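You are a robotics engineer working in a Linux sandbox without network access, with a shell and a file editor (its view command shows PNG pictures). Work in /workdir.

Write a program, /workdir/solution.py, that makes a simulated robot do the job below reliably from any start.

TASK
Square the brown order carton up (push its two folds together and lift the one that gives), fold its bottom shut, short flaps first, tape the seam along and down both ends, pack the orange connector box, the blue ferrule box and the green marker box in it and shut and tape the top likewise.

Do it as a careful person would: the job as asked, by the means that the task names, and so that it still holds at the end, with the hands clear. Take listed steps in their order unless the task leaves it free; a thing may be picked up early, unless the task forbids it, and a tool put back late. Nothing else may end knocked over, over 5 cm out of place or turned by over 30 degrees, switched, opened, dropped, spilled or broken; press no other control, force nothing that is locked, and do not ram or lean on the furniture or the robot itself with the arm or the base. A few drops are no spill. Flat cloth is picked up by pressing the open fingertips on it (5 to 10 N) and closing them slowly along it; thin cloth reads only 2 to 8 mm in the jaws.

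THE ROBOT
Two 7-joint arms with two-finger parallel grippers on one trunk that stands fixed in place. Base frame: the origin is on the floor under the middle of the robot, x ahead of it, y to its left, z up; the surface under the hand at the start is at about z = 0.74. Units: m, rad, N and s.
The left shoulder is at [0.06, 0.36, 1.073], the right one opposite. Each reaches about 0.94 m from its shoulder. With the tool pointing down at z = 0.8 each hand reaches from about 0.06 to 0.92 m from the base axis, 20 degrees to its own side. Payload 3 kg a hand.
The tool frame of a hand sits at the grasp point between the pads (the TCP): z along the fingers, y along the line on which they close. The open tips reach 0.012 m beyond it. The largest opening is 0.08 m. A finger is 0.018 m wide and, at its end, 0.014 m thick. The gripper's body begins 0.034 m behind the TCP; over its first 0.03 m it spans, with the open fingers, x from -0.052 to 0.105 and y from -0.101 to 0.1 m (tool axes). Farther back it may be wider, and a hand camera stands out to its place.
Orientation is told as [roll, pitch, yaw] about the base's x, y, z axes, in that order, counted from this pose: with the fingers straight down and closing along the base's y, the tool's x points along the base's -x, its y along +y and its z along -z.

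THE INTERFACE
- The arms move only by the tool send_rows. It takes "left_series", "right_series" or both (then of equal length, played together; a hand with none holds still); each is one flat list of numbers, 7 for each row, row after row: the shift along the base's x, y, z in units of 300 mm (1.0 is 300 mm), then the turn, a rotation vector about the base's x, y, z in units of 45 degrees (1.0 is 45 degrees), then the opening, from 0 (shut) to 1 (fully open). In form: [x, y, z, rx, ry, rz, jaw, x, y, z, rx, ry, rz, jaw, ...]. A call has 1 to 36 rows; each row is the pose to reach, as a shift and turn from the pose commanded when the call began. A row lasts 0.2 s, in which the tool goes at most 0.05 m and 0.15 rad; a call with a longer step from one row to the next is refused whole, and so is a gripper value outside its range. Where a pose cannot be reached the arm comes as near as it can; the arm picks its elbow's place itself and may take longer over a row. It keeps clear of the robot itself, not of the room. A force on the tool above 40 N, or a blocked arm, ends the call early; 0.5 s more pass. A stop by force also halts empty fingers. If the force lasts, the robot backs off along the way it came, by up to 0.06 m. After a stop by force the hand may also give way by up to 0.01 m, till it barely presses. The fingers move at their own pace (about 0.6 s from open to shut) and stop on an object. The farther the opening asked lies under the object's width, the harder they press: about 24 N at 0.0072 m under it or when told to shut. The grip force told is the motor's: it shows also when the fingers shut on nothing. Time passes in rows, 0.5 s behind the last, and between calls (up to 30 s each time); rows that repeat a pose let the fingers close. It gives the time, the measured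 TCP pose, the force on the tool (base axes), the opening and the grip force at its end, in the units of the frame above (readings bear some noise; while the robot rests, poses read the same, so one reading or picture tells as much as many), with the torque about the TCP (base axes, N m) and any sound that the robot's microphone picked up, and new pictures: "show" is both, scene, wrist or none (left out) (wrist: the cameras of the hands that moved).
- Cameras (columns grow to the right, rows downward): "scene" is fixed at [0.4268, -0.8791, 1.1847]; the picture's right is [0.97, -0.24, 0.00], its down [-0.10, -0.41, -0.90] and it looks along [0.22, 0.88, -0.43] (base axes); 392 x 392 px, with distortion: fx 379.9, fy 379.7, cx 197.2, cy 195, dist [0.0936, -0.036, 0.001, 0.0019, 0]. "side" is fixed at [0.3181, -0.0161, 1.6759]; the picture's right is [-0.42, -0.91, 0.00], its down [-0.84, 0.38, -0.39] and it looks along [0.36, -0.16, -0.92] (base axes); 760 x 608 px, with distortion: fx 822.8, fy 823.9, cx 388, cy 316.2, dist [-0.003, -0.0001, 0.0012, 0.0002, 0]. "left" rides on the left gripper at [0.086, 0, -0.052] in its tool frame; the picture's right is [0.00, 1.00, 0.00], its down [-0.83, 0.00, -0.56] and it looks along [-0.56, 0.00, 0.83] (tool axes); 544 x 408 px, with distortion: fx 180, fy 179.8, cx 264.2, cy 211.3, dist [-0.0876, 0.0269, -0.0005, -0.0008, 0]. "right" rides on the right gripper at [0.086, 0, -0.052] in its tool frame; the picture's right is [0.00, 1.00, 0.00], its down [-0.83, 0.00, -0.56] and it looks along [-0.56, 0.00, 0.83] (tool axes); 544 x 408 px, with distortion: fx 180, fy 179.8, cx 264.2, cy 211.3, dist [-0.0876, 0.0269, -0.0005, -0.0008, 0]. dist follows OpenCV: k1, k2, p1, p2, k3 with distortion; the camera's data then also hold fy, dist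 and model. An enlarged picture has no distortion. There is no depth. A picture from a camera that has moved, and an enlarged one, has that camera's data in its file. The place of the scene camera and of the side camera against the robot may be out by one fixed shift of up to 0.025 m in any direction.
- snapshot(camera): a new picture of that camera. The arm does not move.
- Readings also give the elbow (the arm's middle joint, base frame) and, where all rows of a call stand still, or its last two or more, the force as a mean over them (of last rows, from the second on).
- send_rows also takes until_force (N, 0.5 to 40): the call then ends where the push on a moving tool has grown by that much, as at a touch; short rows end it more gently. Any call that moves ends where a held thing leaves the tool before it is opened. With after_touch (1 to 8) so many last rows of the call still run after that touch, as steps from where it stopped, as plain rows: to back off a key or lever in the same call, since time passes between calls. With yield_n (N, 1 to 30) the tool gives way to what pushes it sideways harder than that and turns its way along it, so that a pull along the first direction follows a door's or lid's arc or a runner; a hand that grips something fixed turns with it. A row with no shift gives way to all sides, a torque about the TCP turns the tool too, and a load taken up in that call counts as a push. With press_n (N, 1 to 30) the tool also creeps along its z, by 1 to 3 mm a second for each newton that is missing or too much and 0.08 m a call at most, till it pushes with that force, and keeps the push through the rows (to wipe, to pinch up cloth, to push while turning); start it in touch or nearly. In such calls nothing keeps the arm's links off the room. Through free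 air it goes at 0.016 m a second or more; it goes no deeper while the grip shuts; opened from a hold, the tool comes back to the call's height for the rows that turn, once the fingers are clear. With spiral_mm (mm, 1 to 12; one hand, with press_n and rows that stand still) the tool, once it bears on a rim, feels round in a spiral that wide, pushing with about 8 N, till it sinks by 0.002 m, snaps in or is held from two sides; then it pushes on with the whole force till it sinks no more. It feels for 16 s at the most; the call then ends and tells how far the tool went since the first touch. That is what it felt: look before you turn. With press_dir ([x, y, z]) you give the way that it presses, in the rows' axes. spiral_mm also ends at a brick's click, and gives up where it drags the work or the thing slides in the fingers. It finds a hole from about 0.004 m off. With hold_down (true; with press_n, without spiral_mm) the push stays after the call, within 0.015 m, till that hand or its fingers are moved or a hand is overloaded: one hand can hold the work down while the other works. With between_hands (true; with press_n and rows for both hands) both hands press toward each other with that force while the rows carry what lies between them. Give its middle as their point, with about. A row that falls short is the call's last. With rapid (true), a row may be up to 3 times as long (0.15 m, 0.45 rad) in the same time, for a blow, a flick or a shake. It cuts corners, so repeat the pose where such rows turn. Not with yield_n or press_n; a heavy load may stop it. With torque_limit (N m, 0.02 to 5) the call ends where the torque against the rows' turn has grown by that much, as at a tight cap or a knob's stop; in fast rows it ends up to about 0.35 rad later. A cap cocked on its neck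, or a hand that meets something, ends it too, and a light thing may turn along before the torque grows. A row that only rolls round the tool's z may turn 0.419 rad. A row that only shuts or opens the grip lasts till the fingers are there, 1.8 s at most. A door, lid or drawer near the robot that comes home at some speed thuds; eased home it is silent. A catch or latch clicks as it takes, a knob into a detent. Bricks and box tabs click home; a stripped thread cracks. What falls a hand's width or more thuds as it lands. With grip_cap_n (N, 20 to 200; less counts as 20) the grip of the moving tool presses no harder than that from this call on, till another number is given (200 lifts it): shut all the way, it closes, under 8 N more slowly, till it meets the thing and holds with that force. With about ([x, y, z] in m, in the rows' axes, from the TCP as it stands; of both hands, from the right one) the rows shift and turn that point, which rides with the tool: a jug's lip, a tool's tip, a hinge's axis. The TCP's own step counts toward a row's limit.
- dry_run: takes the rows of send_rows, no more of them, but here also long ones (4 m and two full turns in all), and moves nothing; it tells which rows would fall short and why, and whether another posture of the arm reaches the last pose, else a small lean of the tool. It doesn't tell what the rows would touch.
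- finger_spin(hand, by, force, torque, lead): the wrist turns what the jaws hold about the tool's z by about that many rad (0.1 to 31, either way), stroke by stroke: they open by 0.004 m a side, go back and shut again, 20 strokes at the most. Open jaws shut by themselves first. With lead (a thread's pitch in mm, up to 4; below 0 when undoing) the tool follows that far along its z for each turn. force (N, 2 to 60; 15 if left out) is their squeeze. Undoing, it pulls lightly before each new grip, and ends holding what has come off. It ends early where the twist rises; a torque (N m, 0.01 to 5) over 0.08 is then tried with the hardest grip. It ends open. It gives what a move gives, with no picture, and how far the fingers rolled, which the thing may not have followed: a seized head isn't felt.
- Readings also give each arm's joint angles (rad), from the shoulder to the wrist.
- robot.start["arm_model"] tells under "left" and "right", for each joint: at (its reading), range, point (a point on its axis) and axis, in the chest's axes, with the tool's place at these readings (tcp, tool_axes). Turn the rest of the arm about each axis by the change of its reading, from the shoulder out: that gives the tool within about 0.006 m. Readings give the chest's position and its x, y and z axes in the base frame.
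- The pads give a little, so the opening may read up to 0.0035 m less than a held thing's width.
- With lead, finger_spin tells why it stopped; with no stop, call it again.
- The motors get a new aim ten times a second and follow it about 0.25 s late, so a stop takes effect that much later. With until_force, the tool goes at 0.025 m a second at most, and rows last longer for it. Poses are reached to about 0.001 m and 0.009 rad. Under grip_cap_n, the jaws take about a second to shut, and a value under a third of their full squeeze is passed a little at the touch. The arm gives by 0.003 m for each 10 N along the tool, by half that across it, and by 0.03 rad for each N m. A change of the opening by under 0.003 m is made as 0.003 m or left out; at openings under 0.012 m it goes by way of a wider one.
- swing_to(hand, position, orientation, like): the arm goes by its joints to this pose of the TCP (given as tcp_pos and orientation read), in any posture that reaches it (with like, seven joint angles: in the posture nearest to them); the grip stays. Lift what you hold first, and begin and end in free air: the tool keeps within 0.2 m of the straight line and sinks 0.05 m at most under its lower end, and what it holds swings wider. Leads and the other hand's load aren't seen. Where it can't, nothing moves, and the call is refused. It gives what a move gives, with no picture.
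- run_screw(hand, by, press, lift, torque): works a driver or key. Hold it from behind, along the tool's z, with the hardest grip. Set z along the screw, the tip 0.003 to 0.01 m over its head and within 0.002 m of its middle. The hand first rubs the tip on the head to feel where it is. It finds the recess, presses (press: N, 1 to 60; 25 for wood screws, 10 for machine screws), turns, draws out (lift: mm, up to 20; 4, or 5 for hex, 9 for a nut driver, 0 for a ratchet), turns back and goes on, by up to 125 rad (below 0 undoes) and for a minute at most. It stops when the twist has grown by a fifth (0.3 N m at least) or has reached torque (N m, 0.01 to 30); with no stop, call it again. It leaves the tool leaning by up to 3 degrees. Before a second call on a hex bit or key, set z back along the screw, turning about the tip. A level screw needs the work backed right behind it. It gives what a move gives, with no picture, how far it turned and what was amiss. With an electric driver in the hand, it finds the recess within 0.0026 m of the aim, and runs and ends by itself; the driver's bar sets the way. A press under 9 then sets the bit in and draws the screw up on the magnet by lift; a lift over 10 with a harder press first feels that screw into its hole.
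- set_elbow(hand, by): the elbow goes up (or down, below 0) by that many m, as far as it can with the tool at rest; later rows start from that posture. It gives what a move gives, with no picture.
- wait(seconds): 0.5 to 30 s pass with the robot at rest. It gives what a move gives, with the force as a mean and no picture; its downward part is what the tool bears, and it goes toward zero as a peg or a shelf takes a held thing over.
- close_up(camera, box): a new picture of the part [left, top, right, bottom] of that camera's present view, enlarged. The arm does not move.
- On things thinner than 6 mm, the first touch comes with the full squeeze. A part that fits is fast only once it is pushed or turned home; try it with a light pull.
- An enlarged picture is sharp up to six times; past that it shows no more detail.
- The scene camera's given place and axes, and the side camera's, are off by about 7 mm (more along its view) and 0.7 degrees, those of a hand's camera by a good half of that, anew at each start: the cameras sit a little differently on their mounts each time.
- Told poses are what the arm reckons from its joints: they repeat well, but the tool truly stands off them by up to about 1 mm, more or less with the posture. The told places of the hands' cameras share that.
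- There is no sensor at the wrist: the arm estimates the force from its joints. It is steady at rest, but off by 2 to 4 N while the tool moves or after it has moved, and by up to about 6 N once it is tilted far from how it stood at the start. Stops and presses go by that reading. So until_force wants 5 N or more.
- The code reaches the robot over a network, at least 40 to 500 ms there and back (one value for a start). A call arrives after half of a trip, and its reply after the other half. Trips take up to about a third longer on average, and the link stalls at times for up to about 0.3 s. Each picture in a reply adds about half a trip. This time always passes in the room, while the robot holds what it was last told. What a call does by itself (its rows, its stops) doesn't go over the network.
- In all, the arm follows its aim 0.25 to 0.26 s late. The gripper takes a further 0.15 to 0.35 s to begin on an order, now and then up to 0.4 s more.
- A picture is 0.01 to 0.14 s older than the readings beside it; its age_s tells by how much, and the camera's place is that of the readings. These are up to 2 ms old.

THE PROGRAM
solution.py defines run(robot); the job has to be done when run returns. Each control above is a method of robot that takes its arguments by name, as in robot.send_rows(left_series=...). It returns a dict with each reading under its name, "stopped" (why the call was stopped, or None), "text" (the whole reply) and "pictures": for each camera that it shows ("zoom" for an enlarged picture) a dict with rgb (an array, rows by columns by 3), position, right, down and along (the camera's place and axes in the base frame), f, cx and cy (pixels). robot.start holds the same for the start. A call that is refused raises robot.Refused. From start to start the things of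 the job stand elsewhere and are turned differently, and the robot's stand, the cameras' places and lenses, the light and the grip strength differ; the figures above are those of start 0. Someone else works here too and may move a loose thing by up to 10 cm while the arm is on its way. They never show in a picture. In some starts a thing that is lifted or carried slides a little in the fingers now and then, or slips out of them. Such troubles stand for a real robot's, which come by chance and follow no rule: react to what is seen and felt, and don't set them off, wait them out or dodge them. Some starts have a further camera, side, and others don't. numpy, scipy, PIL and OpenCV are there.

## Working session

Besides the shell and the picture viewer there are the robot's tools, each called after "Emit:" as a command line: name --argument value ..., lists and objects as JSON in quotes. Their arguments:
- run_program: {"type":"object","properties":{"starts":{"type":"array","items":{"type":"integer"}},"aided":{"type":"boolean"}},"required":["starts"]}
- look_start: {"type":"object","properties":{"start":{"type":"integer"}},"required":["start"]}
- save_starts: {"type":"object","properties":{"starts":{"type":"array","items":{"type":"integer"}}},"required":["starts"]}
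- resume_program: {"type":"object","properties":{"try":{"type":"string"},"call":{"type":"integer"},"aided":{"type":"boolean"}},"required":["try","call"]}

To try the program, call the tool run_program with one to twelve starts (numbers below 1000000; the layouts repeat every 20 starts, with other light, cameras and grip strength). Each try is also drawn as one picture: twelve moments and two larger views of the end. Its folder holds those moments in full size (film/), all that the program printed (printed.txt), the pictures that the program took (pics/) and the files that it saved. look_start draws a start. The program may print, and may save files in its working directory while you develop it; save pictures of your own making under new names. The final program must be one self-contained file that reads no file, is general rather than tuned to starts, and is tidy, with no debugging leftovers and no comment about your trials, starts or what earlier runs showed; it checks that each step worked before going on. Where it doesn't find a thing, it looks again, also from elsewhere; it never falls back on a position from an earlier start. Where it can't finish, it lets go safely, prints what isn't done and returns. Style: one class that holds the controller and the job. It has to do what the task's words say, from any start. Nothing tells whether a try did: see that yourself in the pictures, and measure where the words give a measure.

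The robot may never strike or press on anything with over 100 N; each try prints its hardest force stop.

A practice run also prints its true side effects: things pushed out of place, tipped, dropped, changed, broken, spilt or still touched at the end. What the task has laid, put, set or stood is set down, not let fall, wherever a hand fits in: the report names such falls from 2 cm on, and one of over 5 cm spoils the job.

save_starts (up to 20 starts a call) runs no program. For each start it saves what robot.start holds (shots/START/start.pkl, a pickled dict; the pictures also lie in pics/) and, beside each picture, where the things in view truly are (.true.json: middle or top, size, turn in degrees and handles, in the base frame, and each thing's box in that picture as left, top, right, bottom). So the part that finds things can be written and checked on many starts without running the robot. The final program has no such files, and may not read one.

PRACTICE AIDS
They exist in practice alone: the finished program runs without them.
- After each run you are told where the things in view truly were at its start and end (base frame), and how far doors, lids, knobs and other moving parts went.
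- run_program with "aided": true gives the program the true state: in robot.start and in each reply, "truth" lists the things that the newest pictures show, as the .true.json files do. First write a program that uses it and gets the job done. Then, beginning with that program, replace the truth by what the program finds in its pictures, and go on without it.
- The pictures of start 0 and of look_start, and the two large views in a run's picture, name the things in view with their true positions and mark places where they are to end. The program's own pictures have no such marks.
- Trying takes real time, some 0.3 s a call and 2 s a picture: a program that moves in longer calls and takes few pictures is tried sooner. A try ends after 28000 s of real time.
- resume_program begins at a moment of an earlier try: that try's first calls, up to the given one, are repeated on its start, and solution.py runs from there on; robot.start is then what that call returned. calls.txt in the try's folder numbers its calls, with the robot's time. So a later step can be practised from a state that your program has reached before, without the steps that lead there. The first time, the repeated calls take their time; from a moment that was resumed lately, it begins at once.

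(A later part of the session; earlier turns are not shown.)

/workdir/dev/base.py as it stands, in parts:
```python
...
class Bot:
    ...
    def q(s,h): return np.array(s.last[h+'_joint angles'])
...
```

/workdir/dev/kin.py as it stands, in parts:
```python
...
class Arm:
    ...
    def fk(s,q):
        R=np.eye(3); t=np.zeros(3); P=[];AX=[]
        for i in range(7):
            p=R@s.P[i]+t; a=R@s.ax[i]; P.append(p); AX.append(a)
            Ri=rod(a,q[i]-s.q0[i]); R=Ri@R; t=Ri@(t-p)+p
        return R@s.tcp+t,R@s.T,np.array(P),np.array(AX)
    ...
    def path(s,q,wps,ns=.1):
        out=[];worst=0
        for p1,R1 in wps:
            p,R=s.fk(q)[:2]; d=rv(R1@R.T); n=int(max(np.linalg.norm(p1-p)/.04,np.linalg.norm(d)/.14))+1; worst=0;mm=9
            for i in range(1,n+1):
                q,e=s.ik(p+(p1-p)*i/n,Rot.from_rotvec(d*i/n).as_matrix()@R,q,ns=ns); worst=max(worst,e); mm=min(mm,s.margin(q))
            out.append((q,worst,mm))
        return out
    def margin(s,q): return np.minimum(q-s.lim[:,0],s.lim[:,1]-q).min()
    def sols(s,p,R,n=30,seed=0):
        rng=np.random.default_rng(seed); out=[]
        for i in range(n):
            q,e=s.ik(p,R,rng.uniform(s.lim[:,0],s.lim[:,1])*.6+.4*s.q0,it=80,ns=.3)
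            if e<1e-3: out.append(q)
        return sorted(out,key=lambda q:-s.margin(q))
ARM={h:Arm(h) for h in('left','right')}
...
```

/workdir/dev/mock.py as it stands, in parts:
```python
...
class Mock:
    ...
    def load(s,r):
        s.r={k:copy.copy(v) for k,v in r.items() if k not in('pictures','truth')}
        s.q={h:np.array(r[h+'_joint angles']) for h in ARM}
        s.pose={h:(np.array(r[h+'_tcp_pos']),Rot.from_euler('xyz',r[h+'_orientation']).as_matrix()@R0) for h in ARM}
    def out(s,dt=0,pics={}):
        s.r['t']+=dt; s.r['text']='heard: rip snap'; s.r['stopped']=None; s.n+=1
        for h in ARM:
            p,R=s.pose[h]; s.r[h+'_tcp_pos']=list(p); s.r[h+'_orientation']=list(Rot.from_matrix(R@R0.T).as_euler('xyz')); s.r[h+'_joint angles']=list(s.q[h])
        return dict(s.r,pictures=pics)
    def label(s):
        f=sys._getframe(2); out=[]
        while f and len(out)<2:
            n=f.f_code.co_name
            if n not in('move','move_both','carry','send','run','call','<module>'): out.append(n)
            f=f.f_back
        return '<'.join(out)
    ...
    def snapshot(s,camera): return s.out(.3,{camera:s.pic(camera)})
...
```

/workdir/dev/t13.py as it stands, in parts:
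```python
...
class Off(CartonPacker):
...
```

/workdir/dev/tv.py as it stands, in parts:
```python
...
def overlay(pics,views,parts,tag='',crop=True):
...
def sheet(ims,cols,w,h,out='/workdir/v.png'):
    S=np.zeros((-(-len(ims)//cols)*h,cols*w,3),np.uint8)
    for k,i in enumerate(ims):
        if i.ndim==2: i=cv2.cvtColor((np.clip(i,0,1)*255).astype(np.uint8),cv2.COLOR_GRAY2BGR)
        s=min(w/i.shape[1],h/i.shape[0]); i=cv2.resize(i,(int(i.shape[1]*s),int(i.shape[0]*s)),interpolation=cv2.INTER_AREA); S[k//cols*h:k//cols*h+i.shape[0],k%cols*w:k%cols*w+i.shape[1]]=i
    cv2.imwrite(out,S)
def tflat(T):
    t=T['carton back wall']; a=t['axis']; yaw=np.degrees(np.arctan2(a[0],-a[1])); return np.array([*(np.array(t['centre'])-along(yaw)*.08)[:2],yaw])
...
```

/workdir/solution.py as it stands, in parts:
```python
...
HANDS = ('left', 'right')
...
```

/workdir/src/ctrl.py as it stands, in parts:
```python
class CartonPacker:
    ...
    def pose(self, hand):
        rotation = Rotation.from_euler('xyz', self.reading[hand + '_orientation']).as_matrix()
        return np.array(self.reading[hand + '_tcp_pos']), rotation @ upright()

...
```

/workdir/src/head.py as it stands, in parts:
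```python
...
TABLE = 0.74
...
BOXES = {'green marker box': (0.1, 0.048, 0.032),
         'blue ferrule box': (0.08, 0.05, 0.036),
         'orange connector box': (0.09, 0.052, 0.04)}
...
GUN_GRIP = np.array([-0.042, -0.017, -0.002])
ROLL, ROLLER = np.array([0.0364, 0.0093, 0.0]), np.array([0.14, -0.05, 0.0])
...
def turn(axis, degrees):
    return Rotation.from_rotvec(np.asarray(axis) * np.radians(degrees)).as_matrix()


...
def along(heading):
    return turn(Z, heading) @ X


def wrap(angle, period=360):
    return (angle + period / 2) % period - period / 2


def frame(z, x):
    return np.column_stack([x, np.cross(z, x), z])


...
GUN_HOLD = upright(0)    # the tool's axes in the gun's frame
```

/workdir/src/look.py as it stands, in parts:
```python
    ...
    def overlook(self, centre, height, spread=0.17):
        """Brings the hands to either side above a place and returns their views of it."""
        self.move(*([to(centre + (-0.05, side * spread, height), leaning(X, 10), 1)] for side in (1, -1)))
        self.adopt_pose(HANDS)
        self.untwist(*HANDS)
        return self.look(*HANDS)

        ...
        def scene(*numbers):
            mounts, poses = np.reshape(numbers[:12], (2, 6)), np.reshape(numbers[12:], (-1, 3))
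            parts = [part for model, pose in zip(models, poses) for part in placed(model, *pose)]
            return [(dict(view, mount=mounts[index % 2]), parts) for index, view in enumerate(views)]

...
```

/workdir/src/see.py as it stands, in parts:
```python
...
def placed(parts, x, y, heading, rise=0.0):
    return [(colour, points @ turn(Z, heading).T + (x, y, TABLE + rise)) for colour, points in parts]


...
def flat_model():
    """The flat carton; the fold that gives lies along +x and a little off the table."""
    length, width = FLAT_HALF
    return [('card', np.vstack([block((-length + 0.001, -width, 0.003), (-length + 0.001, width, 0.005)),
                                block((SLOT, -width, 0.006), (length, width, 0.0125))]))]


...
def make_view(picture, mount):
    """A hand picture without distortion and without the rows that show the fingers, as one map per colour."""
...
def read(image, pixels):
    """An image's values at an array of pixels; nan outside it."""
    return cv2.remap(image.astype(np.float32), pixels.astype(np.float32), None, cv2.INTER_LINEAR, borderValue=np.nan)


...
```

```bash
cd /workdir; cp src/truth.py dev/old/truth_old.py; mv src/look0.py dev/old/ 2>/dev/null
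cat > mkt.sh <<'E'
#!/bin/bash
cd /workdir; ./mk.sh src/head.py src/see.py src/ctrl.py src/look.py src/job.py src/truth.py "$@"
E
cat > mkf.sh <<'E'
#!/bin/bash
cd /workdir; cat src/head.py src/see.py src/ctrl.py src/look.py src/job.py > solution.py; python3 -m py_compile solution.py
E
chmod +x mkf.sh
cat > src/truth.py <<'E'


import os, sys, pickle, time
np.set_printoptions(precision=4, suppress=True, linewidth=170)
MOCK = '/mock/' in os.getcwd()
def print(*a):
    import builtins
    with open('log.txt', 'a') as f: builtins.print(*a, file=f)
def where():
    f = sys._getframe(2); out = []
    while f and len(out) < 2:
        n = f.f_code.co_name
        if n not in ('move', 'move_both', 'carry', 'send', 'run', '<listcomp>', '<genexpr>', 'repeat', 'reach', 'look'): out.append(n)
        f = f.f_back
    return '<'.join(out)
class Dev(CartonPacker):
    """Logging only."""
    def __init__(s, robot):
        s.truth = {}; s.k = 0; s.t0 = time.time(); os.makedirs('views', exist_ok=True)
        super().__init__(robot); s.note(robot.start)
    def note(s, r):
        for t in r.get('truth') or []: s.truth[t['name'].replace('brown order ', '')] = dict(t, n=s.robot.i)
        return r
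    def send(s, series, **kw):
        aim = dict(s.aim); s.robot.label = where()
        try: super().send(series, **kw)
        finally:
            r = s.note(s.reading); o = '#%d t%.0f %s' % (s.robot.i, r['t'], where())
            for h in series:
                e = (s.pose(h)[0] - aim[h][0]) * 1000
                o += ' |%s p%s' % (h[0], np.round(s.pose(h)[0], 3))
                if np.abs(e).max() > 1.2 and 'between_hands' not in kw: o += ' e%s' % np.round(e, 1)
                if np.abs(r[h + '_contact_force']).max() > 4.5: o += ' F%s' % np.round(r[h + '_contact_force'], 0)
                if r[h + '_grasp_force'] > 5: o += ' w%.1f g%.0f M%s' % (r[h + '_grip_width'] * 1000, r[h + '_grasp_force'], np.round(r[h + '_moment'], 1))
            print(o, *[l[:150] for l in r['text'].split('\n') if l.startswith('heard') or 'out of reach' in l], (r['stopped'] or '')[:110])
    def look(s, *hands):
        if MOCK: return [s.robot.snapshot(camera=h) for h in hands]
        pics = [s.note(s.robot.snapshot(camera=h))['pictures'][h] for h in hands]; s.k += 1; kind = where().replace('overlook<', '').split('<')[0]
        state = {k: getattr(s, k) for k in ('centre', 'heading', 'height', 'flaps', 'gun', 'boxes', 'sizes', 'mounts', 'gun_side')}
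        pickle.dump((kind, pics, dict(state, hands=hands), s.truth, s.reading), open('views/%03d_%s.pkl' % (s.k, kind), 'wb'))
        return [make_view(p, s.mounts[h]) for p, h in zip(pics, hands)]
    def off(s, name, pose, period=360):
        t = s.truth.get(name)
        if not t: return '%s %.0f' % (np.round(pose[0][:2], 3), pose[1])
        return 'err %s %.1f z%.3f tilt%.0f age%d' % (np.round((pose[0][:2] - t['centre'][:2]) * 1000, 1), wrap(pose[1] - t['yaw'], period), t['centre'][2], t['tilt'], s.robot.i - t['n'])
    def true_flat(s):
        t = s.truth['carton back wall']; p = np.array([*t['centre'][:2], TABLE]); a = t['axis']; yaw = np.degrees(np.arctan2(a[0], -a[1]))
        return p - along(yaw) * .08, yaw
    def flat_off(s):
        if 'carton back wall' not in s.truth: return '%s %.0f' % (np.round(s.centre[:2], 3), s.heading)
        c, h = s.true_flat(); return 'err %s %.1f' % (np.round((s.centre - c)[:2] * 1000, 1), wrap(s.heading - h))
    def survey(s):
        t = time.process_time(); super().survey()
        print('    V%d survey cpu%.1f flat' % (s.k, time.process_time() - t), s.flat_off(), 'gun', s.off('blue tape gun', s.gun), *(s.off(n, s.boxes[n], 180) for n in BOXES), *(np.round(m * 1000) for m in s.mounts.values()))
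    def find_box(s, name):
        super().find_box(name); print('    V%d' % s.k, name, s.off(name, s.boxes[name], 180), s.sizes[name] if s.sizes[name] != BOXES[name] else '')
    def box_between_fingers(s, name):
        r = super().box_between_fingers(name); print('    V%d between' % s.k, r, s.off(name, s.boxes[name], 180)); return r
    def find_gun(s):
        super().find_gun(); print('    V%d gun side' % s.k, s.gun_side, s.off('blue tape gun', s.gun))
    def handle_in_fingers(s):
        r = super().handle_in_fingers(); print('    V%d handle %.1f mm %.1f deg' % (s.k, r[0] * 1000, r[1])); return r
    def find_flat_carton(s):
        super().find_flat_carton(); print('    V%d flat' % s.k, np.round(s.centre[:2], 3), '%.1f' % s.heading, s.flat_off())
    def carton_off(s, g):
        o = '%s %.1f d%s %.1f' % (np.round(s.centre[:2], 3), s.heading, np.round((s.centre - g[0])[:2] * 1000), wrap(s.heading - g[1]))
        W = ['carton %s wall' % k for k in ('left', 'right')]
        if all(k in s.truth for k in W):
            l, r = (np.array(s.truth[k]['centre']) for k in W); h = np.degrees(np.arctan2(*(r - l)[1::-1]))
            o += ' err%s %.1f age%d' % (np.round((s.centre - (l + r) / 2)[:2] * 1000, 1), wrap(s.heading - h, 180), s.robot.i - min(s.truth[k]['n'] for k in W))
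        return o
    def fit_carton(s, views, model, guess, spreads):
        g = s.centre, s.heading; t = time.process_time(); r = super().fit_carton(views, model, guess, spreads)
        print('    V%d carton' % s.k, s.carton_off(g), None if r is None else np.round(r), 'cpu%.1f' % (time.process_time() - t)); return r
    def find_carton(s, *a, **kw):
        r = super().find_carton(*a, **kw)
        print('       flaps', np.round(s.flaps), ' '.join('%s=%.0f' % (''.join(w[0] if w != 'back' else 'k' for w in n.split()[1:]), t['now']) for n, t in sorted(s.truth.items()) if 'now' in t)); return r
    def near_half_taped(s, views):
        r = super().near_half_taped(views); print('    V%d taped' % s.k, r)
        if not MOCK: s.robot.snapshot(camera='scene')
        return r
    def boxes_inside(s, views):
        r = super().boxes_inside(views); print('    V%d inside' % s.k, r); return r
class Blind(Dev):
    """For the kinematic mock: believes its guesses."""
    def survey(s):
        global locate, locate_flat, adjust, fit, sample
        s.truth.setdefault('blue tape gun', dict(centre=[.55, -.52, .77], yaw=15, tilt=0, n=0))
        s.truth.setdefault('carton back wall', dict(centre=[.574, .005, .74], axis=[-.17, -.99, 0], n=0))
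        c, h = s.true_flat(); poses = [(*c[:2], h), *((*s.truth[n]['centre'][:2], s.truth[n]['yaw']) for n in ('blue tape gun', *BOXES))]
        W = int(os.environ.get('WORST', 0)); it = iter([(p, 0) for p in poses] * 2 * W + [(p, 1) for p in poses])
        locate = locate_flat = lambda *a: next(it); adjust = lambda scene, start, *a: (start, 1)
        super().survey()
        def locate(views, parts, around, reach):
            gun = parts[0][0] == 'blue'; s.miss = getattr(s, 'miss', 0) + 1
            if W and s.miss % 10 in range(1, 9): return (0, 0, 0), 0
            if gun: return (*s.gun[0][:2], s.gun[1]), 0.9 - 0.1 * ((parts[0][1][0, 1] > 0) != (getattr(s, 'flip', 0) > 0))
            return (*around[:2], s.boxes[parts[0][0]][1]), 1
        def locate_flat(views, around, reach): return (*s.centre[:2], s.heading), float(reach > .2 or not W)
        def fit(views, model, start, *a): return np.array(start, float), 1
    def find_carton(s, short, long, back=0.0):
        s.flaps = np.array((short, long) * 2)
        for rise in (0.17, 0.22)[:1 + int(os.environ.get('WORST', 0))]: v = s.overlook(s.centre - X * back, s.height + rise + 0.06 * (long < 90))
        return v
    def near_half_taped(s, views): return True
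    def boxes_inside(s, views): return set(BOXES)
    def tape_down(s):
        super().tape_down(); s.flip = int(os.environ.get('FLIP', 0))
    def turn_gun_over(s):
        super().turn_gun_over(); s.flip = 0
def run(robot):
    (Blind if MOCK else Dev)(robot).run()
E
sed -i "s/not in('move','move_both','carry','send','run','call','<module>')/not in('move','move_both','carry','send','run','call','<module>','repeat','<genexpr>','reach')/" dev/mock.py
./mkt.sh; time python dev/mock.py 17 13; tail -5 /tmp/mock/0_start17/log.txt
```

```text
mock 17: calls 261, t 635 swings 20 
mock 13: calls 262, t 634 swings 21 
carry_box left elbow 0.154 L17 #159 row 0 [ 0.5 1.1 -0.6 1.3 0.3 0.9 -1.6]
pick_box left margin 0.003 L17 #21 row 8 [ 0.8 -0.3 -0.4 3. -0.3 0.4 -0. ] [0.33 0.22 0.87]
carry_box left margin 0.015 L17 #27 row 1 [ 1. -0. -0.6 3. -0.1 0.1 -0.1] [0.33 0.22 0.82]
lay_flat_carton right margin 0.023 L17 #32 row 2 [-0.2 -0.1 0.2 3. 0.1 0.3 -1.5] [ 0.37 -0.35 0.84]
square_up left table 0.004 L17 #38 row 23 cam
fold_bottom arms 0.018 L17 #60 row 34 fore wrist
fold_bottom spheres 0.023 L17 #60 row 34 fore l7
tape_along spheres 0.017 L13 #247 row 8 wr- body
lay_gun_down right margin 0.095 L17 #85 row 11 [ 0.3 -0.3 -1. 2.9 -0.6 0.5 -0. ] [ 0.34 -0.51 0.87]
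shift right leaf -0.008 L17 #228 row 21 17 cam
shift spheres 0.014 L13 #95 row 24 l7 wr+
turn_over right leaf 0.025 L17 #140 row 6 17 body
spread_top arms 0.020 L17 #146 row 10 fore wrist
pick_box left elbow 0.138 L17 #158 row 0 [ 0.5 1.2 -0.6 1.2 0.3 0.9 -1.6]
fold_top spheres 0.026 L13 #185 row 23 l7 wr+
tape_down left leaf 0.004 L17 #212 row 1 13 l7
tape_down left elbow 0.155 L17 #212 row 1 [-0.1 1.1 0.5 1.1 -0.1 1.7 -2.6]
shift left margin 0.081 L17 #222 row 0 [ 0.2 -0.8 0.1 3. 0. 0.8 0.2] [0.37 0.28 1.01]
tape_down right elbow 0.133 L13 #252 row 4 [ 2.4 -1.4 -1.6 2.6 1.8 0.2 -0.8]
    V0 gun side 1 err [0. 0.] 0.0 z0.769 tilt0 age255
#256 t626 tape_near_half<tape |r p[ 0.45 -0.28  1.08] heard: rip snap 
#257 t631 overlook<find_carton |l p[0.383 0.283 1.015] |r p[ 0.374 -0.061  1.021] heard: rip snap 
#258 t632 overlook<find_carton |l p[0.37  0.29  1.018] |r p[ 0.37  -0.05   1.018] heard: rip snap 
The carton is packed and taped.
real	0m14.471s
user	0m14.452s
sys	0m0.140s
```

```bash
cd /workdir; ls dev/old; grep -n -A22 "def shift" dev/old/job*.py | head -60; grep -n -B2 -A16 "def tape(" dev/old/job*.py; V=shift python dev/mock.py 17 | grep '^#' | tail -8; grep -n 'shift\|#22[0-9]' /tmp/mock/0_start17/log.txt | tail -14
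```

```text
ctrl.py
head.py
job.py
look.py
look0.py
see.py
truth.py
truth_old.py
148:    def shift(self, quarter=False):
149-        """Cages two opposite corners in the open fingers and slides the carton to the work place."""
150-        swing = wrap(WORK_HEADING - self.heading, 90) - 90 * quarter
151-        half = np.array([HALF_LONG, HALF_SHORT, 0]) + BOARD / 2
152-
153-        def cage(signs, part, gap, rise, pace):
154-            rotation = turn(Z, self.heading + swing * part)
155-            corner = self.centre + (WORK_PLACE - self.centre) * part + rotation @ (signs * half)
156-            inward = -rotation @ signs / np.sqrt(2)
157-            return to(corner + inward * (0.031 - gap) + Z * (self.height - 0.014 + rise), leaning(inward, 0), 1, pace)
158-
159-        corners = [np.array([x, y, 0]) for x in (1, -1) for y in (1, -1)]
160-        leftmost = max(corners, key=lambda signs: Y @ turn(Z, self.heading + swing / 2) @ (signs * half))
161-        self.move_both(cage, leftmost, (0, 0.016, 0.1, FAST), (0, 0.016, 0, BRISK), (0, 0.001, 0, CREEP),
162-                       *((part, 0.001, 0, EASY) for part in np.arange(1, 7) / 6), (1, 0.012, 0, SLOW), (1, 0.016, 0.1, FAST))
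163-        self.centre, self.heading = WORK_PLACE, self.heading + swing
164-
165-    def turn_over(self):
166-        """Rolls the carton onto its far end and on onto its taped bottom."""
167-        middle, ahead, left = self.axes(0.125)
168-        right, clamp = -left, partial(self.clamp, -left)
169-
170-        def roll(middle, goal):
393-        self.gun = self.find_gun()
394-
395:    def tape(self, side):
396-        """One strip toward each end, with a half turn of the carton between them; they overlap in the middle."""
397-        self.tape_half(side + ' folded')
398-        self.find_carton(side + ' shut')
399-        self.shift(quarter=True)
400-        self.find_carton(side + ' shut')
401-        self.shift(quarter=True)
402-        self.tape_half(side + ' shut')
403-        self.find_carton(side + ' shut')
404-
405-    # ---------------------------------------------------------------- the whole job
406-
407-    def run(self):
408-        self.survey()
409-        self.clear_work_place()
410-        self.square_up()
411-        self.stand_up()
#95 shift<tape_near_half l[ 0.2 -0.1  0.   2.3  0.   0.9 -1.9] r[ 1.4  0.  -0.6  2.2  0.   0.9 -0.3]
#100 shift<tape_near_half l[ 0.   0.2  0.2  2.3 -0.1  0.7 -1.7] r[ 1.   0.2 -0.2  2.2  0.1  0.7 -0.4]
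#101 shift<tape_near_half l[ 0.   0.1  0.3  2.2 -0.   0.9 -1.9] r[ 1.   0.  -0.2  2.2  0.   0.9 -0.2]
#190 shift<tape_near_half l[ 0.   0.2  0.2  2.2 -0.1  0.7 -1.8] r[ 1.   0.1 -0.2  2.3  0.   0.7 -0.2]
#222 shift<tape_near_half l[ 0.1  0.3  0.2  2.4 -0.1  0.4 -1.7] r[ 1.2  0.5 -0.4  2.2  0.3  0.6 -0.6]
#223 shift<tape_near_half l[-0.   0.1  0.3  2.4 -0.   0.7 -1.9] r[ 1.3  0.2 -0.6  2.3  0.1  0.7 -0.3]
#228 shift<tape_near_half l[-0.3  0.4  0.6  2.3 -0.5  0.5 -1.4] r[ 1.   0.4 -0.1  2.3  0.1  0.5 -0.4]
#229 shift<tape_near_half l[-0.5  0.2  0.8  2.2 -0.2  0.8 -1.7] r[ 1.   0.1 -0.2  2.3  0.   0.7 -0.2]
73:#94 t215 shift<tape_near_half |l p[0.528 0.227 0.912] |r p[0.472 0.013 0.912] heard: rip snap 
74:#95 t217 shift<tape_near_half |l p[0.55  0.236 1.011] |r p[0.45  0.004 1.011] heard: rip snap 
76:#100 t233 shift<tape_near_half |l p[0.566 0.209 0.912] |r p[0.434 0.031 0.912] heard: rip snap 
77:#101 t235 shift<tape_near_half |l p[0.586 0.213 1.011] |r p[0.414 0.027 1.011] heard: rip snap 
146:#190 t462 shift<tape_near_half |l p[0.586 0.213 0.934] |r p[0.414 0.027 0.934] heard: rip snap 
172:#222 t541 shift<tape_near_half |l p[0.528 0.227 0.834] |r p[0.472 0.013 0.834] heard: rip snap 
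173:#223 t543 shift<tape_near_half |l p[0.55  0.236 0.934] |r p[0.45  0.004 0.934] heard: rip snap 
174:#224 t547 overlook<find_carton |l p[0.45  0.29  1.018] |r p[ 0.45  -0.05   1.018] heard: rip snap 
175:#228 t559 shift<tape_near_half |l p[0.566 0.209 0.834] |r p[0.434 0.031 0.834] heard: rip snap 
176:#229 t561 shift<tape_near_half |l p[0.586 0.213 0.934] |r p[0.414 0.027 0.934] heard: rip snap 
```

```bash
cd /workdir; python - <<'E'
import json,glob
for n in (17,9,3,16):
    for f in glob.glob('shots/%d/pics/*scene.true.json'%n):
        for t in json.load(open(f))['things']:
            if 'leaf' in t['name']: print(n,t)
E
echo WORST; WORST=1 python dev/mock.py 17 13 | grep -v 'carry_box\|pick_box\|fold_\|spread\|tape_\|shift'; echo FLIP; FLIP=1 python dev/mock.py 17 4| grep -v 'carry_box\|pick_box\|fold_\|spread\|tape_\|shift'; nproc; tail -3 runs/042_start17/log.txt
```

```text
17 {'name': 'carton leaflet', 'centre': [0.723, -0.205, 0.873], 'size': [0.42, 0.193, 0.265], 'yaw': -90.0, 'tilt': 0, 'foot_top_z': [0.74, 1.005], 'box': [83, 61, 246, 224]}
9 {'name': 'carton leaflet', 'centre': [0.777, -0.247, 0.873], 'size': [0.42, 0.193, 0.265], 'yaw': -83.0, 'tilt': 0, 'foot_top_z': [0.74, 1.005], 'box': [246, 116, 397, 277]}
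3 {'name': 'carton leaflet', 'centre': [0.786, -0.177, 0.873], 'size': [0.42, 0.193, 0.265], 'yaw': -101.0, 'tilt': 0, 'foot_top_z': [0.74, 1.005], 'box': [183, -5, 370, 98]}
16 {'name': 'carton leaflet', 'centre': [0.799, -0.28, 0.873], 'size': [0.42, 0.193, 0.265], 'yaw': -90.0, 'tilt': 0, 'foot_top_z': [0.74, 1.005], 'box': [63, 92, 188, 216]}
WORST
mock 17: calls 80, t 134 swings 0 
mock 13: calls 82, t 126 swings 2 
FLIP
mock 17: calls 97, t 218 swings 6 
mock 4: calls 96, t 215 swings 5 
lay_flat_carton right margin 0.023 L17 #32 row 2 [-0.2 -0.1 0.2 3. 0.1 0.3 -1.5] [ 0.37 -0.35 0.84]
square_up left table 0.004 L17 #38 row 23 cam
lay_gun_down right margin 0.095 L17 #85 row 11 [ 0.3 -0.3 -1. 2.9 -0.6 0.5 -0. ] [ 0.34 -0.51 0.87]
turn_gun_over left margin -0.040 L17 #95 row 18 [ 1.7 -1.7 -1.4 2.9 -0.9 0.2 -3.6] [0.39 0.13 1.18]
turn_gun_over left elbow 0.032 L17 #95 row 20 [ 1.9 -1.7 -1.5 2.8 -1.1 0.2 -3.6]
turn_gun_over arms 0.009 L17 #95 row 27 fing fing
turn_gun_over spheres 0.015 L17 #95 row 27 tip tip
let_go spheres 0.015 L4 #95 row 0 tip tip
let_go arms 0.009 L4 #95 row 0 fing fing
let_go left margin 0.037 L17 #97 row 3 [ 2.6 -1. -1.8 2.4 -1. -0.5 -3.4] [ 0.39 -0.12 1.14]
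2
    raise RuntimeError('could not take the ' + name)
RuntimeError: could not take the green marker box
```

```bash
cd /workdir; WORST=1 python dev/mock.py 17 >/dev/null; tail -4 /tmp/mock/0_start17/log.txt; cat dev/kin.py; cat dev/t13.py
```

```text
    V0 green marker box err [0. 0.] 0.0 z0.756 tilt0 age78 
#79 t131 let_go<<module> |r p[ 0.41 -0.29  1.1 ] heard: rip snap 
#80 t134 let_go<<module> |l p[0.449 0.158 1.12 ] heard: rip snap 
Stopped: could not take the green marker box. Not done: square the carton up, fold the bottom, tape the bottom, turn the carton over, pack the boxes, fold the top, tape the top.
import numpy as np, pickle, glob, sys
sys.path.insert(0,'/workdir/dev')
from scipy.spatial.transform import Rotation as Rot
exec(open('/workdir/dev/base.py').read().split('_print=print')[0])
S=pickle.load(open('/workdir/shots/18/start.pkl','rb'))
CH=np.array([0,0,1.073])
def rod(a,t):
    K=np.array([[0,-a[2],a[1]],[a[2],0,-a[0]],[-a[1],a[0],0]]); return np.eye(3)+np.sin(t)*K+(1-np.cos(t))*K@K
class Arm:
    def __init__(s,h):
        m=S['arm_model'][h]; s.h=h
        s.q0=np.array(m['at']); s.lim=np.array(m['range']); s.P=np.array(m['point'])+CH; s.ax=np.array([unit(a) for a in m['axis']])
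        s.tcp=np.array(m['tcp'])+CH; s.T=np.array(m['tool_axes']).T
    def fk(s,q):
        R=np.eye(3); t=np.zeros(3); P=[];AX=[]
        for i in range(7):
            p=R@s.P[i]+t; a=R@s.ax[i]; P.append(p); AX.append(a)
            Ri=rod(a,q[i]-s.q0[i]); R=Ri@R; t=Ri@(t-p)+p
        return R@s.tcp+t,R@s.T,np.array(P),np.array(AX)
    def ik(s,p,R,q,it=40,ns=0.):
        q=q.copy()
        for k in range(it):
            pp,RR,P,AX=s.fk(q); e=np.r_[p-pp,rv(R@RR.T)*.3]
            if np.abs(e).max()<2e-4 and k>1: break
            J=np.r_[np.cross(AX,pp-P).T,AX.T*.3]
            w=np.ones(7)
            for _ in range(3):
                Jw=J*w; Ji=Jw.T@np.linalg.inv(Jw@Jw.T+1e-4*np.eye(6)); dq=w*(Ji@e)
                if ns:
                    m=np.minimum(q-s.lim[:,0],s.lim[:,1]-q); g=np.sign(s.lim.mean(1)-q)*np.maximum(0,.5-m)
                    dq+=ns*w*((np.eye(7)-Ji@Jw)@g)
                bad=((q+dq<s.lim[:,0])|(q+dq>s.lim[:,1]))&(w>0)
                if not bad.any(): break
                w[bad]=0
            q=np.clip(q+dq*min(1,.3/max(1e-9,np.abs(dq).max())),s.lim[:,0],s.lim[:,1])
        return q,np.linalg.norm(e)
    def path(s,q,wps,ns=.1):
        out=[];worst=0
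        for p1,R1 in wps:
            p,R=s.fk(q)[:2]; d=rv(R1@R.T); n=int(max(np.linalg.norm(p1-p)/.04,np.linalg.norm(d)/.14))+1; worst=0;mm=9
            for i in range(1,n+1):
                q,e=s.ik(p+(p1-p)*i/n,Rot.from_rotvec(d*i/n).as_matrix()@R,q,ns=ns); worst=max(worst,e); mm=min(mm,s.margin(q))
            out.append((q,worst,mm))
        return out
    def margin(s,q): return np.minimum(q-s.lim[:,0],s.lim[:,1]-q).min()
    def sols(s,p,R,n=30,seed=0):
        rng=np.random.default_rng(seed); out=[]
        for i in range(n):
            q,e=s.ik(p,R,rng.uniform(s.lim[:,0],s.lim[:,1])*.6+.4*s.q0,it=80,ns=.3)
            if e<1e-3: out.append(q)
        return sorted(out,key=lambda q:-s.margin(q))
ARM={h:Arm(h) for h in('left','right')}
if __name__=='__main__':
    prev=None
    for i in range(0,40):
        try: n,r=pickle.load(open('/workdir/runs/016_start18/rep/%d.pkl'%i,'rb'))
        except: break
        if 'left_tcp_pos' not in r: continue
        for h in('left','right'):
            q=np.array(r[h+'_joint angles']); p=np.array(r[h+'_tcp_pos']); R=Rot.from_euler('xyz',r[h+'_orientation']).as_matrix()@R0
            if prev and np.abs(q-prev[h]).max()>.02:
                qq=ARM[h].path(prev[h],[(p,R)])[0][0]
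                print(i,h[0],q.round(2),(qq-q).round(2),(ARM[h].fk(q)[0]-p).round(4))
        prev={h:np.array(r[h+'_joint angles']) for h in('left','right')}
def segd(a,b,c,d):
    u=b-a;v=d-c;w=a-c;A_=u@u+1e-12;B=u@v;C=v@v+1e-12;D=u@w;E=v@w;den=A_*C-B*B
    s=np.clip((B*E-C*D)/den,0,1) if den>1e-12 else 0.; t=np.clip((B*s+E)/C,0,1); s=np.clip((B*t-D)/A_,0,1)
    return np.linalg.norm(w+s*u-t*v)
def caps(h,q):
    p,R,P,AX=ARM[h].fk(q); T=lambda *a:p+R@A(*a)
    return {'fore':(P[3],P[4],.07),'wrist':(P[4],P[6]+R[:,2]*-.107,.07),'fl':(T(0,0,-.21),T(0,0,-.11),.055),'body':(T(0,-.08,-.07),T(0,.08,-.07),.035),'cam':(T(.03,0,-.09),T(.095,0,-.06),.02),'fing':(T(0,-.04,0),T(0,.04,0),.012)}
def gap(ql,qr):
    L,Rr=caps('left',ql),caps('right',qr)
    return min((segd(a[0],a[1],b[0],b[1])-a[2]-b[2],i,j) for i,a in L.items() for j,b in Rr.items())
CAM=A(0.086,0,-0.052); CAMDIR=A(-0.56,0,0.83)
exec(open('/workdir/dev/tv.py').read())
exec(open('/workdir/src/ctrl.py').read()+open('/workdir/src/look.py').read()+open('/workdir/src/job.py').read())
MATCH=[]; _adj=adjust
def adjust(*a):
    r=_adj(*a); MATCH.append(r[1]); return r
class Off(CartonPacker):
    def __init__(s): s.mounts={h:np.zeros(6) for h in HANDS}; s.sizes=dict(BOXES); s.aim={h:(np.zeros(3),np.eye(3),1) for h in HANDS}
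    def move(s,*a,**k): pass
    def adopt_pose(s,*a): pass
    def untwist(s,*a): pass
    def look(s,*hs): return [make_view(s.pics.pop(0),s.mounts[h]) for h in hs]
def fl(T,side):
    k='bottom' if 'bottom' in side else 'top'; return np.array([T['carton %s %s flap'%(w,k)]['now'] for w in('left','back','right','front')]).astype(int)
for run in sys.argv[2:]:
    s=Off()
    for tag,kind,pics,guess,T,r in load(run+'/views/*'):
        s.pics=list(pics); s.reading=r; MATCH.clear(); t0=time.time()
        try:
            if kind=='all': s.survey(); o=(s.mounts['left']*1000,s.mounts['right']*1000)
            elif not re.search(sys.argv[1],kind): continue
            elif kind in BOXES:
                s.boxes[kind]=guess
                if r['left_tcp_pos'][2]<.8: o=('between',s.box_between_fingers(kind))
                else: s.find_box(kind); o=(err(np.array([*s.boxes[kind][0][:2],s.boxes[kind][1]]),tthing(T,kind),180),s.sizes[kind]==BOXES[kind])
            elif kind=='gun': s.gun=guess; s.find_gun(); o=(err(np.array([*s.gun[0][:2],s.gun[1]]),tthing(T,'blue tape gun')),s.gun_side)
            elif kind in('held','hover'): o=(s.handle_in_fingers()*(1000,1),T['blue tape gun']['tilt'])
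            elif kind=='flat': s.centre,s.heading=guess; s.find_flat_carton(); o=(err(np.array([*s.centre[:2],s.heading]),tflat(T)),)
            elif kind=='lying': s.centre,s.heading,_=guess; a=s.fit_carton(s.look(*HANDS),sleeve_model,(60,),(15,)); o=(err(np.array([*s.centre[:2],s.heading]),tcart(T,kind)),a)
            elif kind in SH:
                s.centre,s.heading,s.height=guess; V=s.find_carton(*SH[kind]); o=(err(np.array([*s.centre[:2],s.heading]),tcart(T,kind)),s.flaps.astype(int),fl(T,kind),s.near_half_taped(V) if 'shut' in kind else len(s.boxes_inside(V)) if 'spread' in kind else '')
            else: continue
        except IndexError: o=('NOT FOUND',)
        print(tag[2:22],*map(sq,o),'q',' '.join('%.2f'%m for m in MATCH[:6]))
```

```bash
cd /workdir; time python dev/t13.py 'box|flat' 042_start12 042_start17 042_start19 2>&1 | cut -c1-150; ls runs | tail -12
```

```text
2:12 01_all [-0.2 0.9 5.3 2.1 0.1 3.4] [ 0.9 -2.4 11.5 -4.2 -0.2 3.4] q 0.70 0.72 0.88 0.71 0.73 0.60
2:12 02_green_marker [ 0. -2. -0.6] True q 1.00 0.21
2:12 03_green_marker between False q 0.00
2:12 04_green_marker [ 0.3 -2.1 0.8] True q 1.00 0.24
2:12 05_green_marker between True q 1.00
2:12 06_blue_ferrule [ 1.5 -1.3 0.1] True q 1.00 0.25
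2:12 07_blue_ferrule between True q 1.00
2:12 08_blue_ferrule [ 0.3 -3.9 -0.3] True q 1.00 0.65
2:12 09_blue_ferrule [ 1.4 -2.6 -0.2] True q 1.00 0.29
2:12 10_blue_ferrule between True q 1.00
2:12 11_orange_conne [ 1.3 -2.4 0.4] True q 0.98 0.43
2:12 12_orange_conne between True q 1.00
2:12 13_flat [-0. -1.2 0.5] q 0.71 0.81
2:12 14_flat NOT FOUND q 0.41 0.50
2:12 29_green_marker [-1.2 -1.6 0.3] True q 1.00 0.43
2:12 30_green_marker [-0.8 -1.7 0.4] True q 1.00 0.43
2:12 31_green_marker between True q 1.00
2:12 32_blue_ferrule [-1.3 -1.8 0.1] True q 1.00 0.22
2:12 33_blue_ferrule between True q 1.00
2:12 34_orange_conne [-1.1 -2.6 -0.2] True q 0.98 0.44
2:12 35_orange_conne between True q 1.00
2:12 36_orange_conne [ 1.1 -0.7 -0.2] True q 0.98 0.68
2:12 37_orange_conne [-0.6 -2.1 -0.5] True q 1.00 0.30
2:12 38_orange_conne between True q 1.00
2:17 01_all [ 0.6 0.1 -4.6 0.7 0.1 -1.3] [ 0.1 2. -4.3 1.9 0.6 -3.6] q 0.74 0.89 0.95 0.96 1.00 0.70
2:17 02_green_marker [ 2. -1.2 -0.3] True q 1.00 0.23
2:17 03_green_marker between True q 1.00
2:17 04_orange_conne [ 0.7 2. -0.8] True q 0.85 0.26
2:17 05_orange_conne between True q 1.00
2:17 06_orange_conne [ 0.4 -1.7 2.4] False q 0.90 0.91
2:17 07_orange_conne [1.2 1.9 0.3] True q 0.86 0.27
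2:17 08_orange_conne between True q 1.00
2:17 09_blue_ferrule [ 1.1 2.7 -0.2] True q 1.00 0.43
2:17 10_blue_ferrule between True q 1.00
2:17 11_flat [ 1.1 0.6 -0.1] q 0.84 0.97
2:17 12_flat [-0.1 1.2 0.1] q 0.85 0.99
2:17 27_green_marker [ 2.2 1.3 -0. ] True q 1.00 0.43
2:17 28_green_marker [2.2 1.2 0. ] True q 1.00 0.43
2:17 29_green_marker [ 2.1 1.4 -0.1] True q 1.00 0.43
2:17 30_green_marker [2.3 1.5 0. ] True q 0.99 0.43
2:17 31_green_marker [ 2.2 1.4 -0.1] True q 1.00 0.43
2:19 01_all [ 0.6 2.9 3.4 4.8 -2.1 0.2] [ 2. 0.8 2.4 1.8 4.9 -1.2] q 0.77 0.83 0.76 0.81 0.83 0.46
2:19 02_blue_ferrule [ 2.2 -1.2 -0.3] True q 1.00 0.27
2:19 03_blue_ferrule between True q 1.00
2:19 04_green_marker [ 0.7 -0.2 -0.1] True q 1.00 0.25
2:19 05_green_marker between True q 1.00
2:19 06_orange_conne [ 1. -1.5 -0.1] True q 0.97 0.29
2:19 07_orange_conne between True q 1.00
2:19 08_flat [ 1.3 1.1 -0.1] q 0.97 0.96
2:19 09_flat [ 1.1 0.4 -0.5] q 0.89 0.98
2:19 10_flat [ 1.2 -0.1 0. ] q 0.72 0.96
2:19 25_green_marker [ 1.7 -1. 0.1] True q 1.00 0.43
2:19 26_green_marker [ 0.8 -1.5 -0. ] True q 1.00 0.43
2:19 27_green_marker [ 1. -1. -0.] True q 1.00 0.43
2:19 28_green_marker between True q 1.00
2:19 29_blue_ferrule [ 1.2 -0. -0.1] True q 1.00 0.27
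2:19 30_blue_ferrule between True q 1.00
2:19 31_orange_conne [ 1.2 -2. 0.1] True q 1.00 0.45
2:19 32_orange_conne between True q 1.00
041_start38
042_start12
042_start17
042_start19
042_start38
043_start19
044_start10
044_start13
044_start17
044_start3
044_start38
044_start4
real	0m3.393s
user	0m3.507s
sys	0m0.155s
```

```bash
cd /workdir; cat > dev/t15.py <<'E'
exec(open('/workdir/dev/t13.py').read().split('for run in')[0])
s=Off()
L=list(load('042_start12/views/*'))
s.pics=list(L[0][2]); s.survey()
ims=[]
for tag,kind,pics,guess,T,r in L[12:14]:
    s.pics=list(pics); V=s.look(*HANDS); p,q=locate_flat(V,guess[0],.13); print(p,q,tflat(T))
    ims+=overlay(pics,V,placed(flat_model(),*p),tag,crop=False)
sheet(ims,2,750,350)
E
python dev/t15.py
```

```text
[  0.5  -0.2 -87.2] 0.8134328358208955 [  0.5  -0.2 -87.7]
[  0.5   0.  -88.9] 0.5 [  0.5   0.  -90. ]
```

View /workdir/v.png

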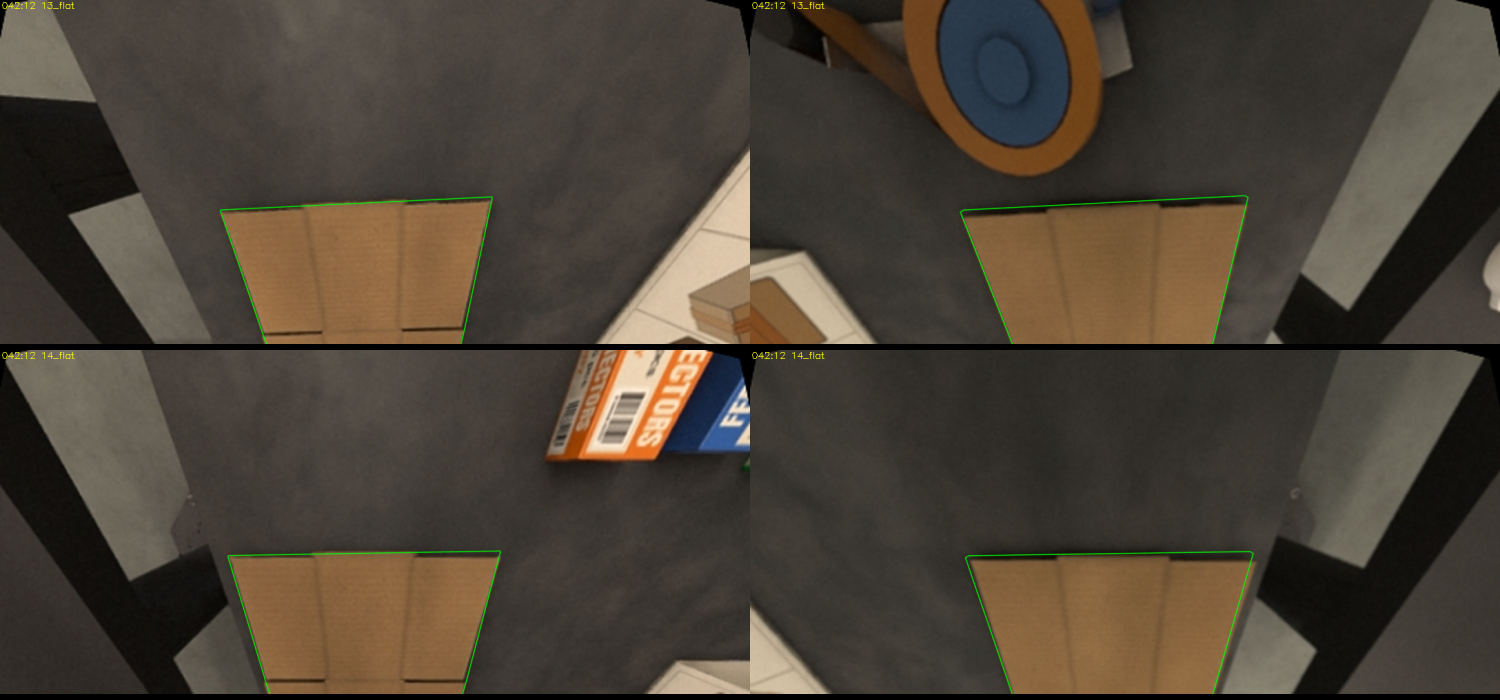

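```bash
cd /workdir; cat > dev/t16.py <<'E'
import sys; sys.path.insert(0,'/workdir/dev')
import kin
from kin import ARM
exec(open('/workdir/src/head.py').read())
np.set_printoptions(precision=2,suppress=True,linewidth=200)
hanging=frame(Y,-Z)
for roller in ((0.42,-0.12,0.92),(0.45,-0.12,0.8),(0.5,-0.15,0.8)):
  for h,grip,hold,off in (('left',GUN_GRIP-X*.033,GUN_HOLD,(0,.1,0.02)),('left',GUN_GRIP-X*.033,GUN_HOLD,(0,0,0)),('right',GUN_GRIP*(1,1,-1),turn(X,180)@GUN_HOLD,(0,0,0))):
    p=np.array(roller)+hanging@(grip-ROLLER)+off; R=hanging@hold
    print(h,p,[ (q.round(1).tolist(),round(ARM[h].margin(q),2),round(ARM[h].fk(q)[2][3][2],2)) for q in ARM[h].sols(p,R,12)[:3]])
print(ARM['left'].lim.T)
E
python dev/t16.py
```

```text
left [ 0.39 -0.02  1.16] [([0.5, -0.4, 0.1, 2.6, 2.0, 1.2, 0.8], np.float64(0.42), np.float64(1.4)), ([-0.6, -0.8, 1.1, 2.7, 2.3, 1.7, 1.1], np.float64(0.36), np.float64(1.32)), ([2.2, -1.3, -1.6, 2.6, -1.2, -0.2, -3.5], np.float64(0.19), np.float64(1.14))]
left [ 0.39 -0.12  1.14] [([0.6, -0.1, 0.2, 2.4, 2.2, 1.0, 0.7], np.float64(0.62), np.float64(1.4)), ([0.1, -0.2, 0.7, 2.4, 2.2, 1.1, 0.7], np.float64(0.61), np.float64(1.4))]
right [ 0.39 -0.12  1.1 ] [([0.8, -0.5, -0.6, 2.8, 1.5, 1.2, 0.7], np.float64(0.23), np.float64(1.38)), ([0.2, -0.4, -0.1, 2.8, 1.6, 1.4, 0.7], np.float64(0.23), np.float64(1.4)), ([-0.8, -0.6, 0.9, 2.8, 1.9, 1.9, 0.8], np.float64(0.21), np.float64(1.36))]
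left [ 0.42 -0.02  1.04] [([0.4, -0.0, 0.1, 2.6, 2.0, 1.3, 0.5], np.float64(0.47), np.float64(1.39))]
left [ 0.42 -0.12  1.02] [([0.4, 0.2, 0.3, 2.4, 2.2, 1.2, 0.4], np.float64(0.67), np.float64(1.37)), ([0.5, 0.2, 0.2, 2.4, 2.2, 1.2, 0.4], np.float64(0.67), np.float64(1.37))]
right [ 0.42 -0.12  0.98] [([-0.9, 0.1, 1.0, 2.7, 1.6, 1.5, 0.4], np.float64(0.35), np.float64(1.38)), ([-0.9, 0.1, 1.0, 2.7, 1.6, 1.5, 0.4], np.float64(0.35), np.float64(1.38)), ([0.2, 0.1, -0.1, 2.7, 1.7, 1.5, 0.4], np.float64(0.35), np.float64(1.38))]
left [ 0.47 -0.05  1.04] [([-0.6, 0.4, 1.2, 2.4, 1.9, 1.0, 0.5], np.float64(0.67), np.float64(1.36)), ([0.4, 0.1, 0.1, 2.4, 2.0, 1.3, 0.6], np.float64(0.65), np.float64(1.37)), ([2.5, -1.5, -1.8, 2.0, -2.4, -0.3, -2.4], np.float64(0.22), np.float64(1.07))]
left [ 0.47 -0.15  1.02] [([-0.2, 0.6, 1.0, 2.1, 2.0, 0.8, 0.4], np.float64(0.89), np.float64(1.32)), ([0.5, 0.3, 0.2, 2.2, 2.1, 1.1, 0.5], np.float64(0.73), np.float64(1.35)), ([-0.4, 1.6, 1.3, 1.8, -2.3, -0.3, -2.6], np.float64(0.1), np.float64(1.03))]
right [ 0.47 -0.15  0.98] [([0.2, 0.2, -0.2, 2.5, 1.6, 1.6, 0.4], np.float64(0.49), np.float64(1.37)), ([0.7, 0.2, -0.7, 2.5, 1.6, 1.7, 0.4], np.float64(0.49), np.float64(1.37)), ([-0.9, 0.3, 0.9, 2.5, 1.5, 1.4, 0.4], np.float64(0.49), np.float64(1.37))]
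[[-2.86 -1.73 -2.86  0.1  -2.86 -0.58 -3.65]
 [ 2.86  1.73  2.86  3.04  2.86  3.12  2.08]]
```

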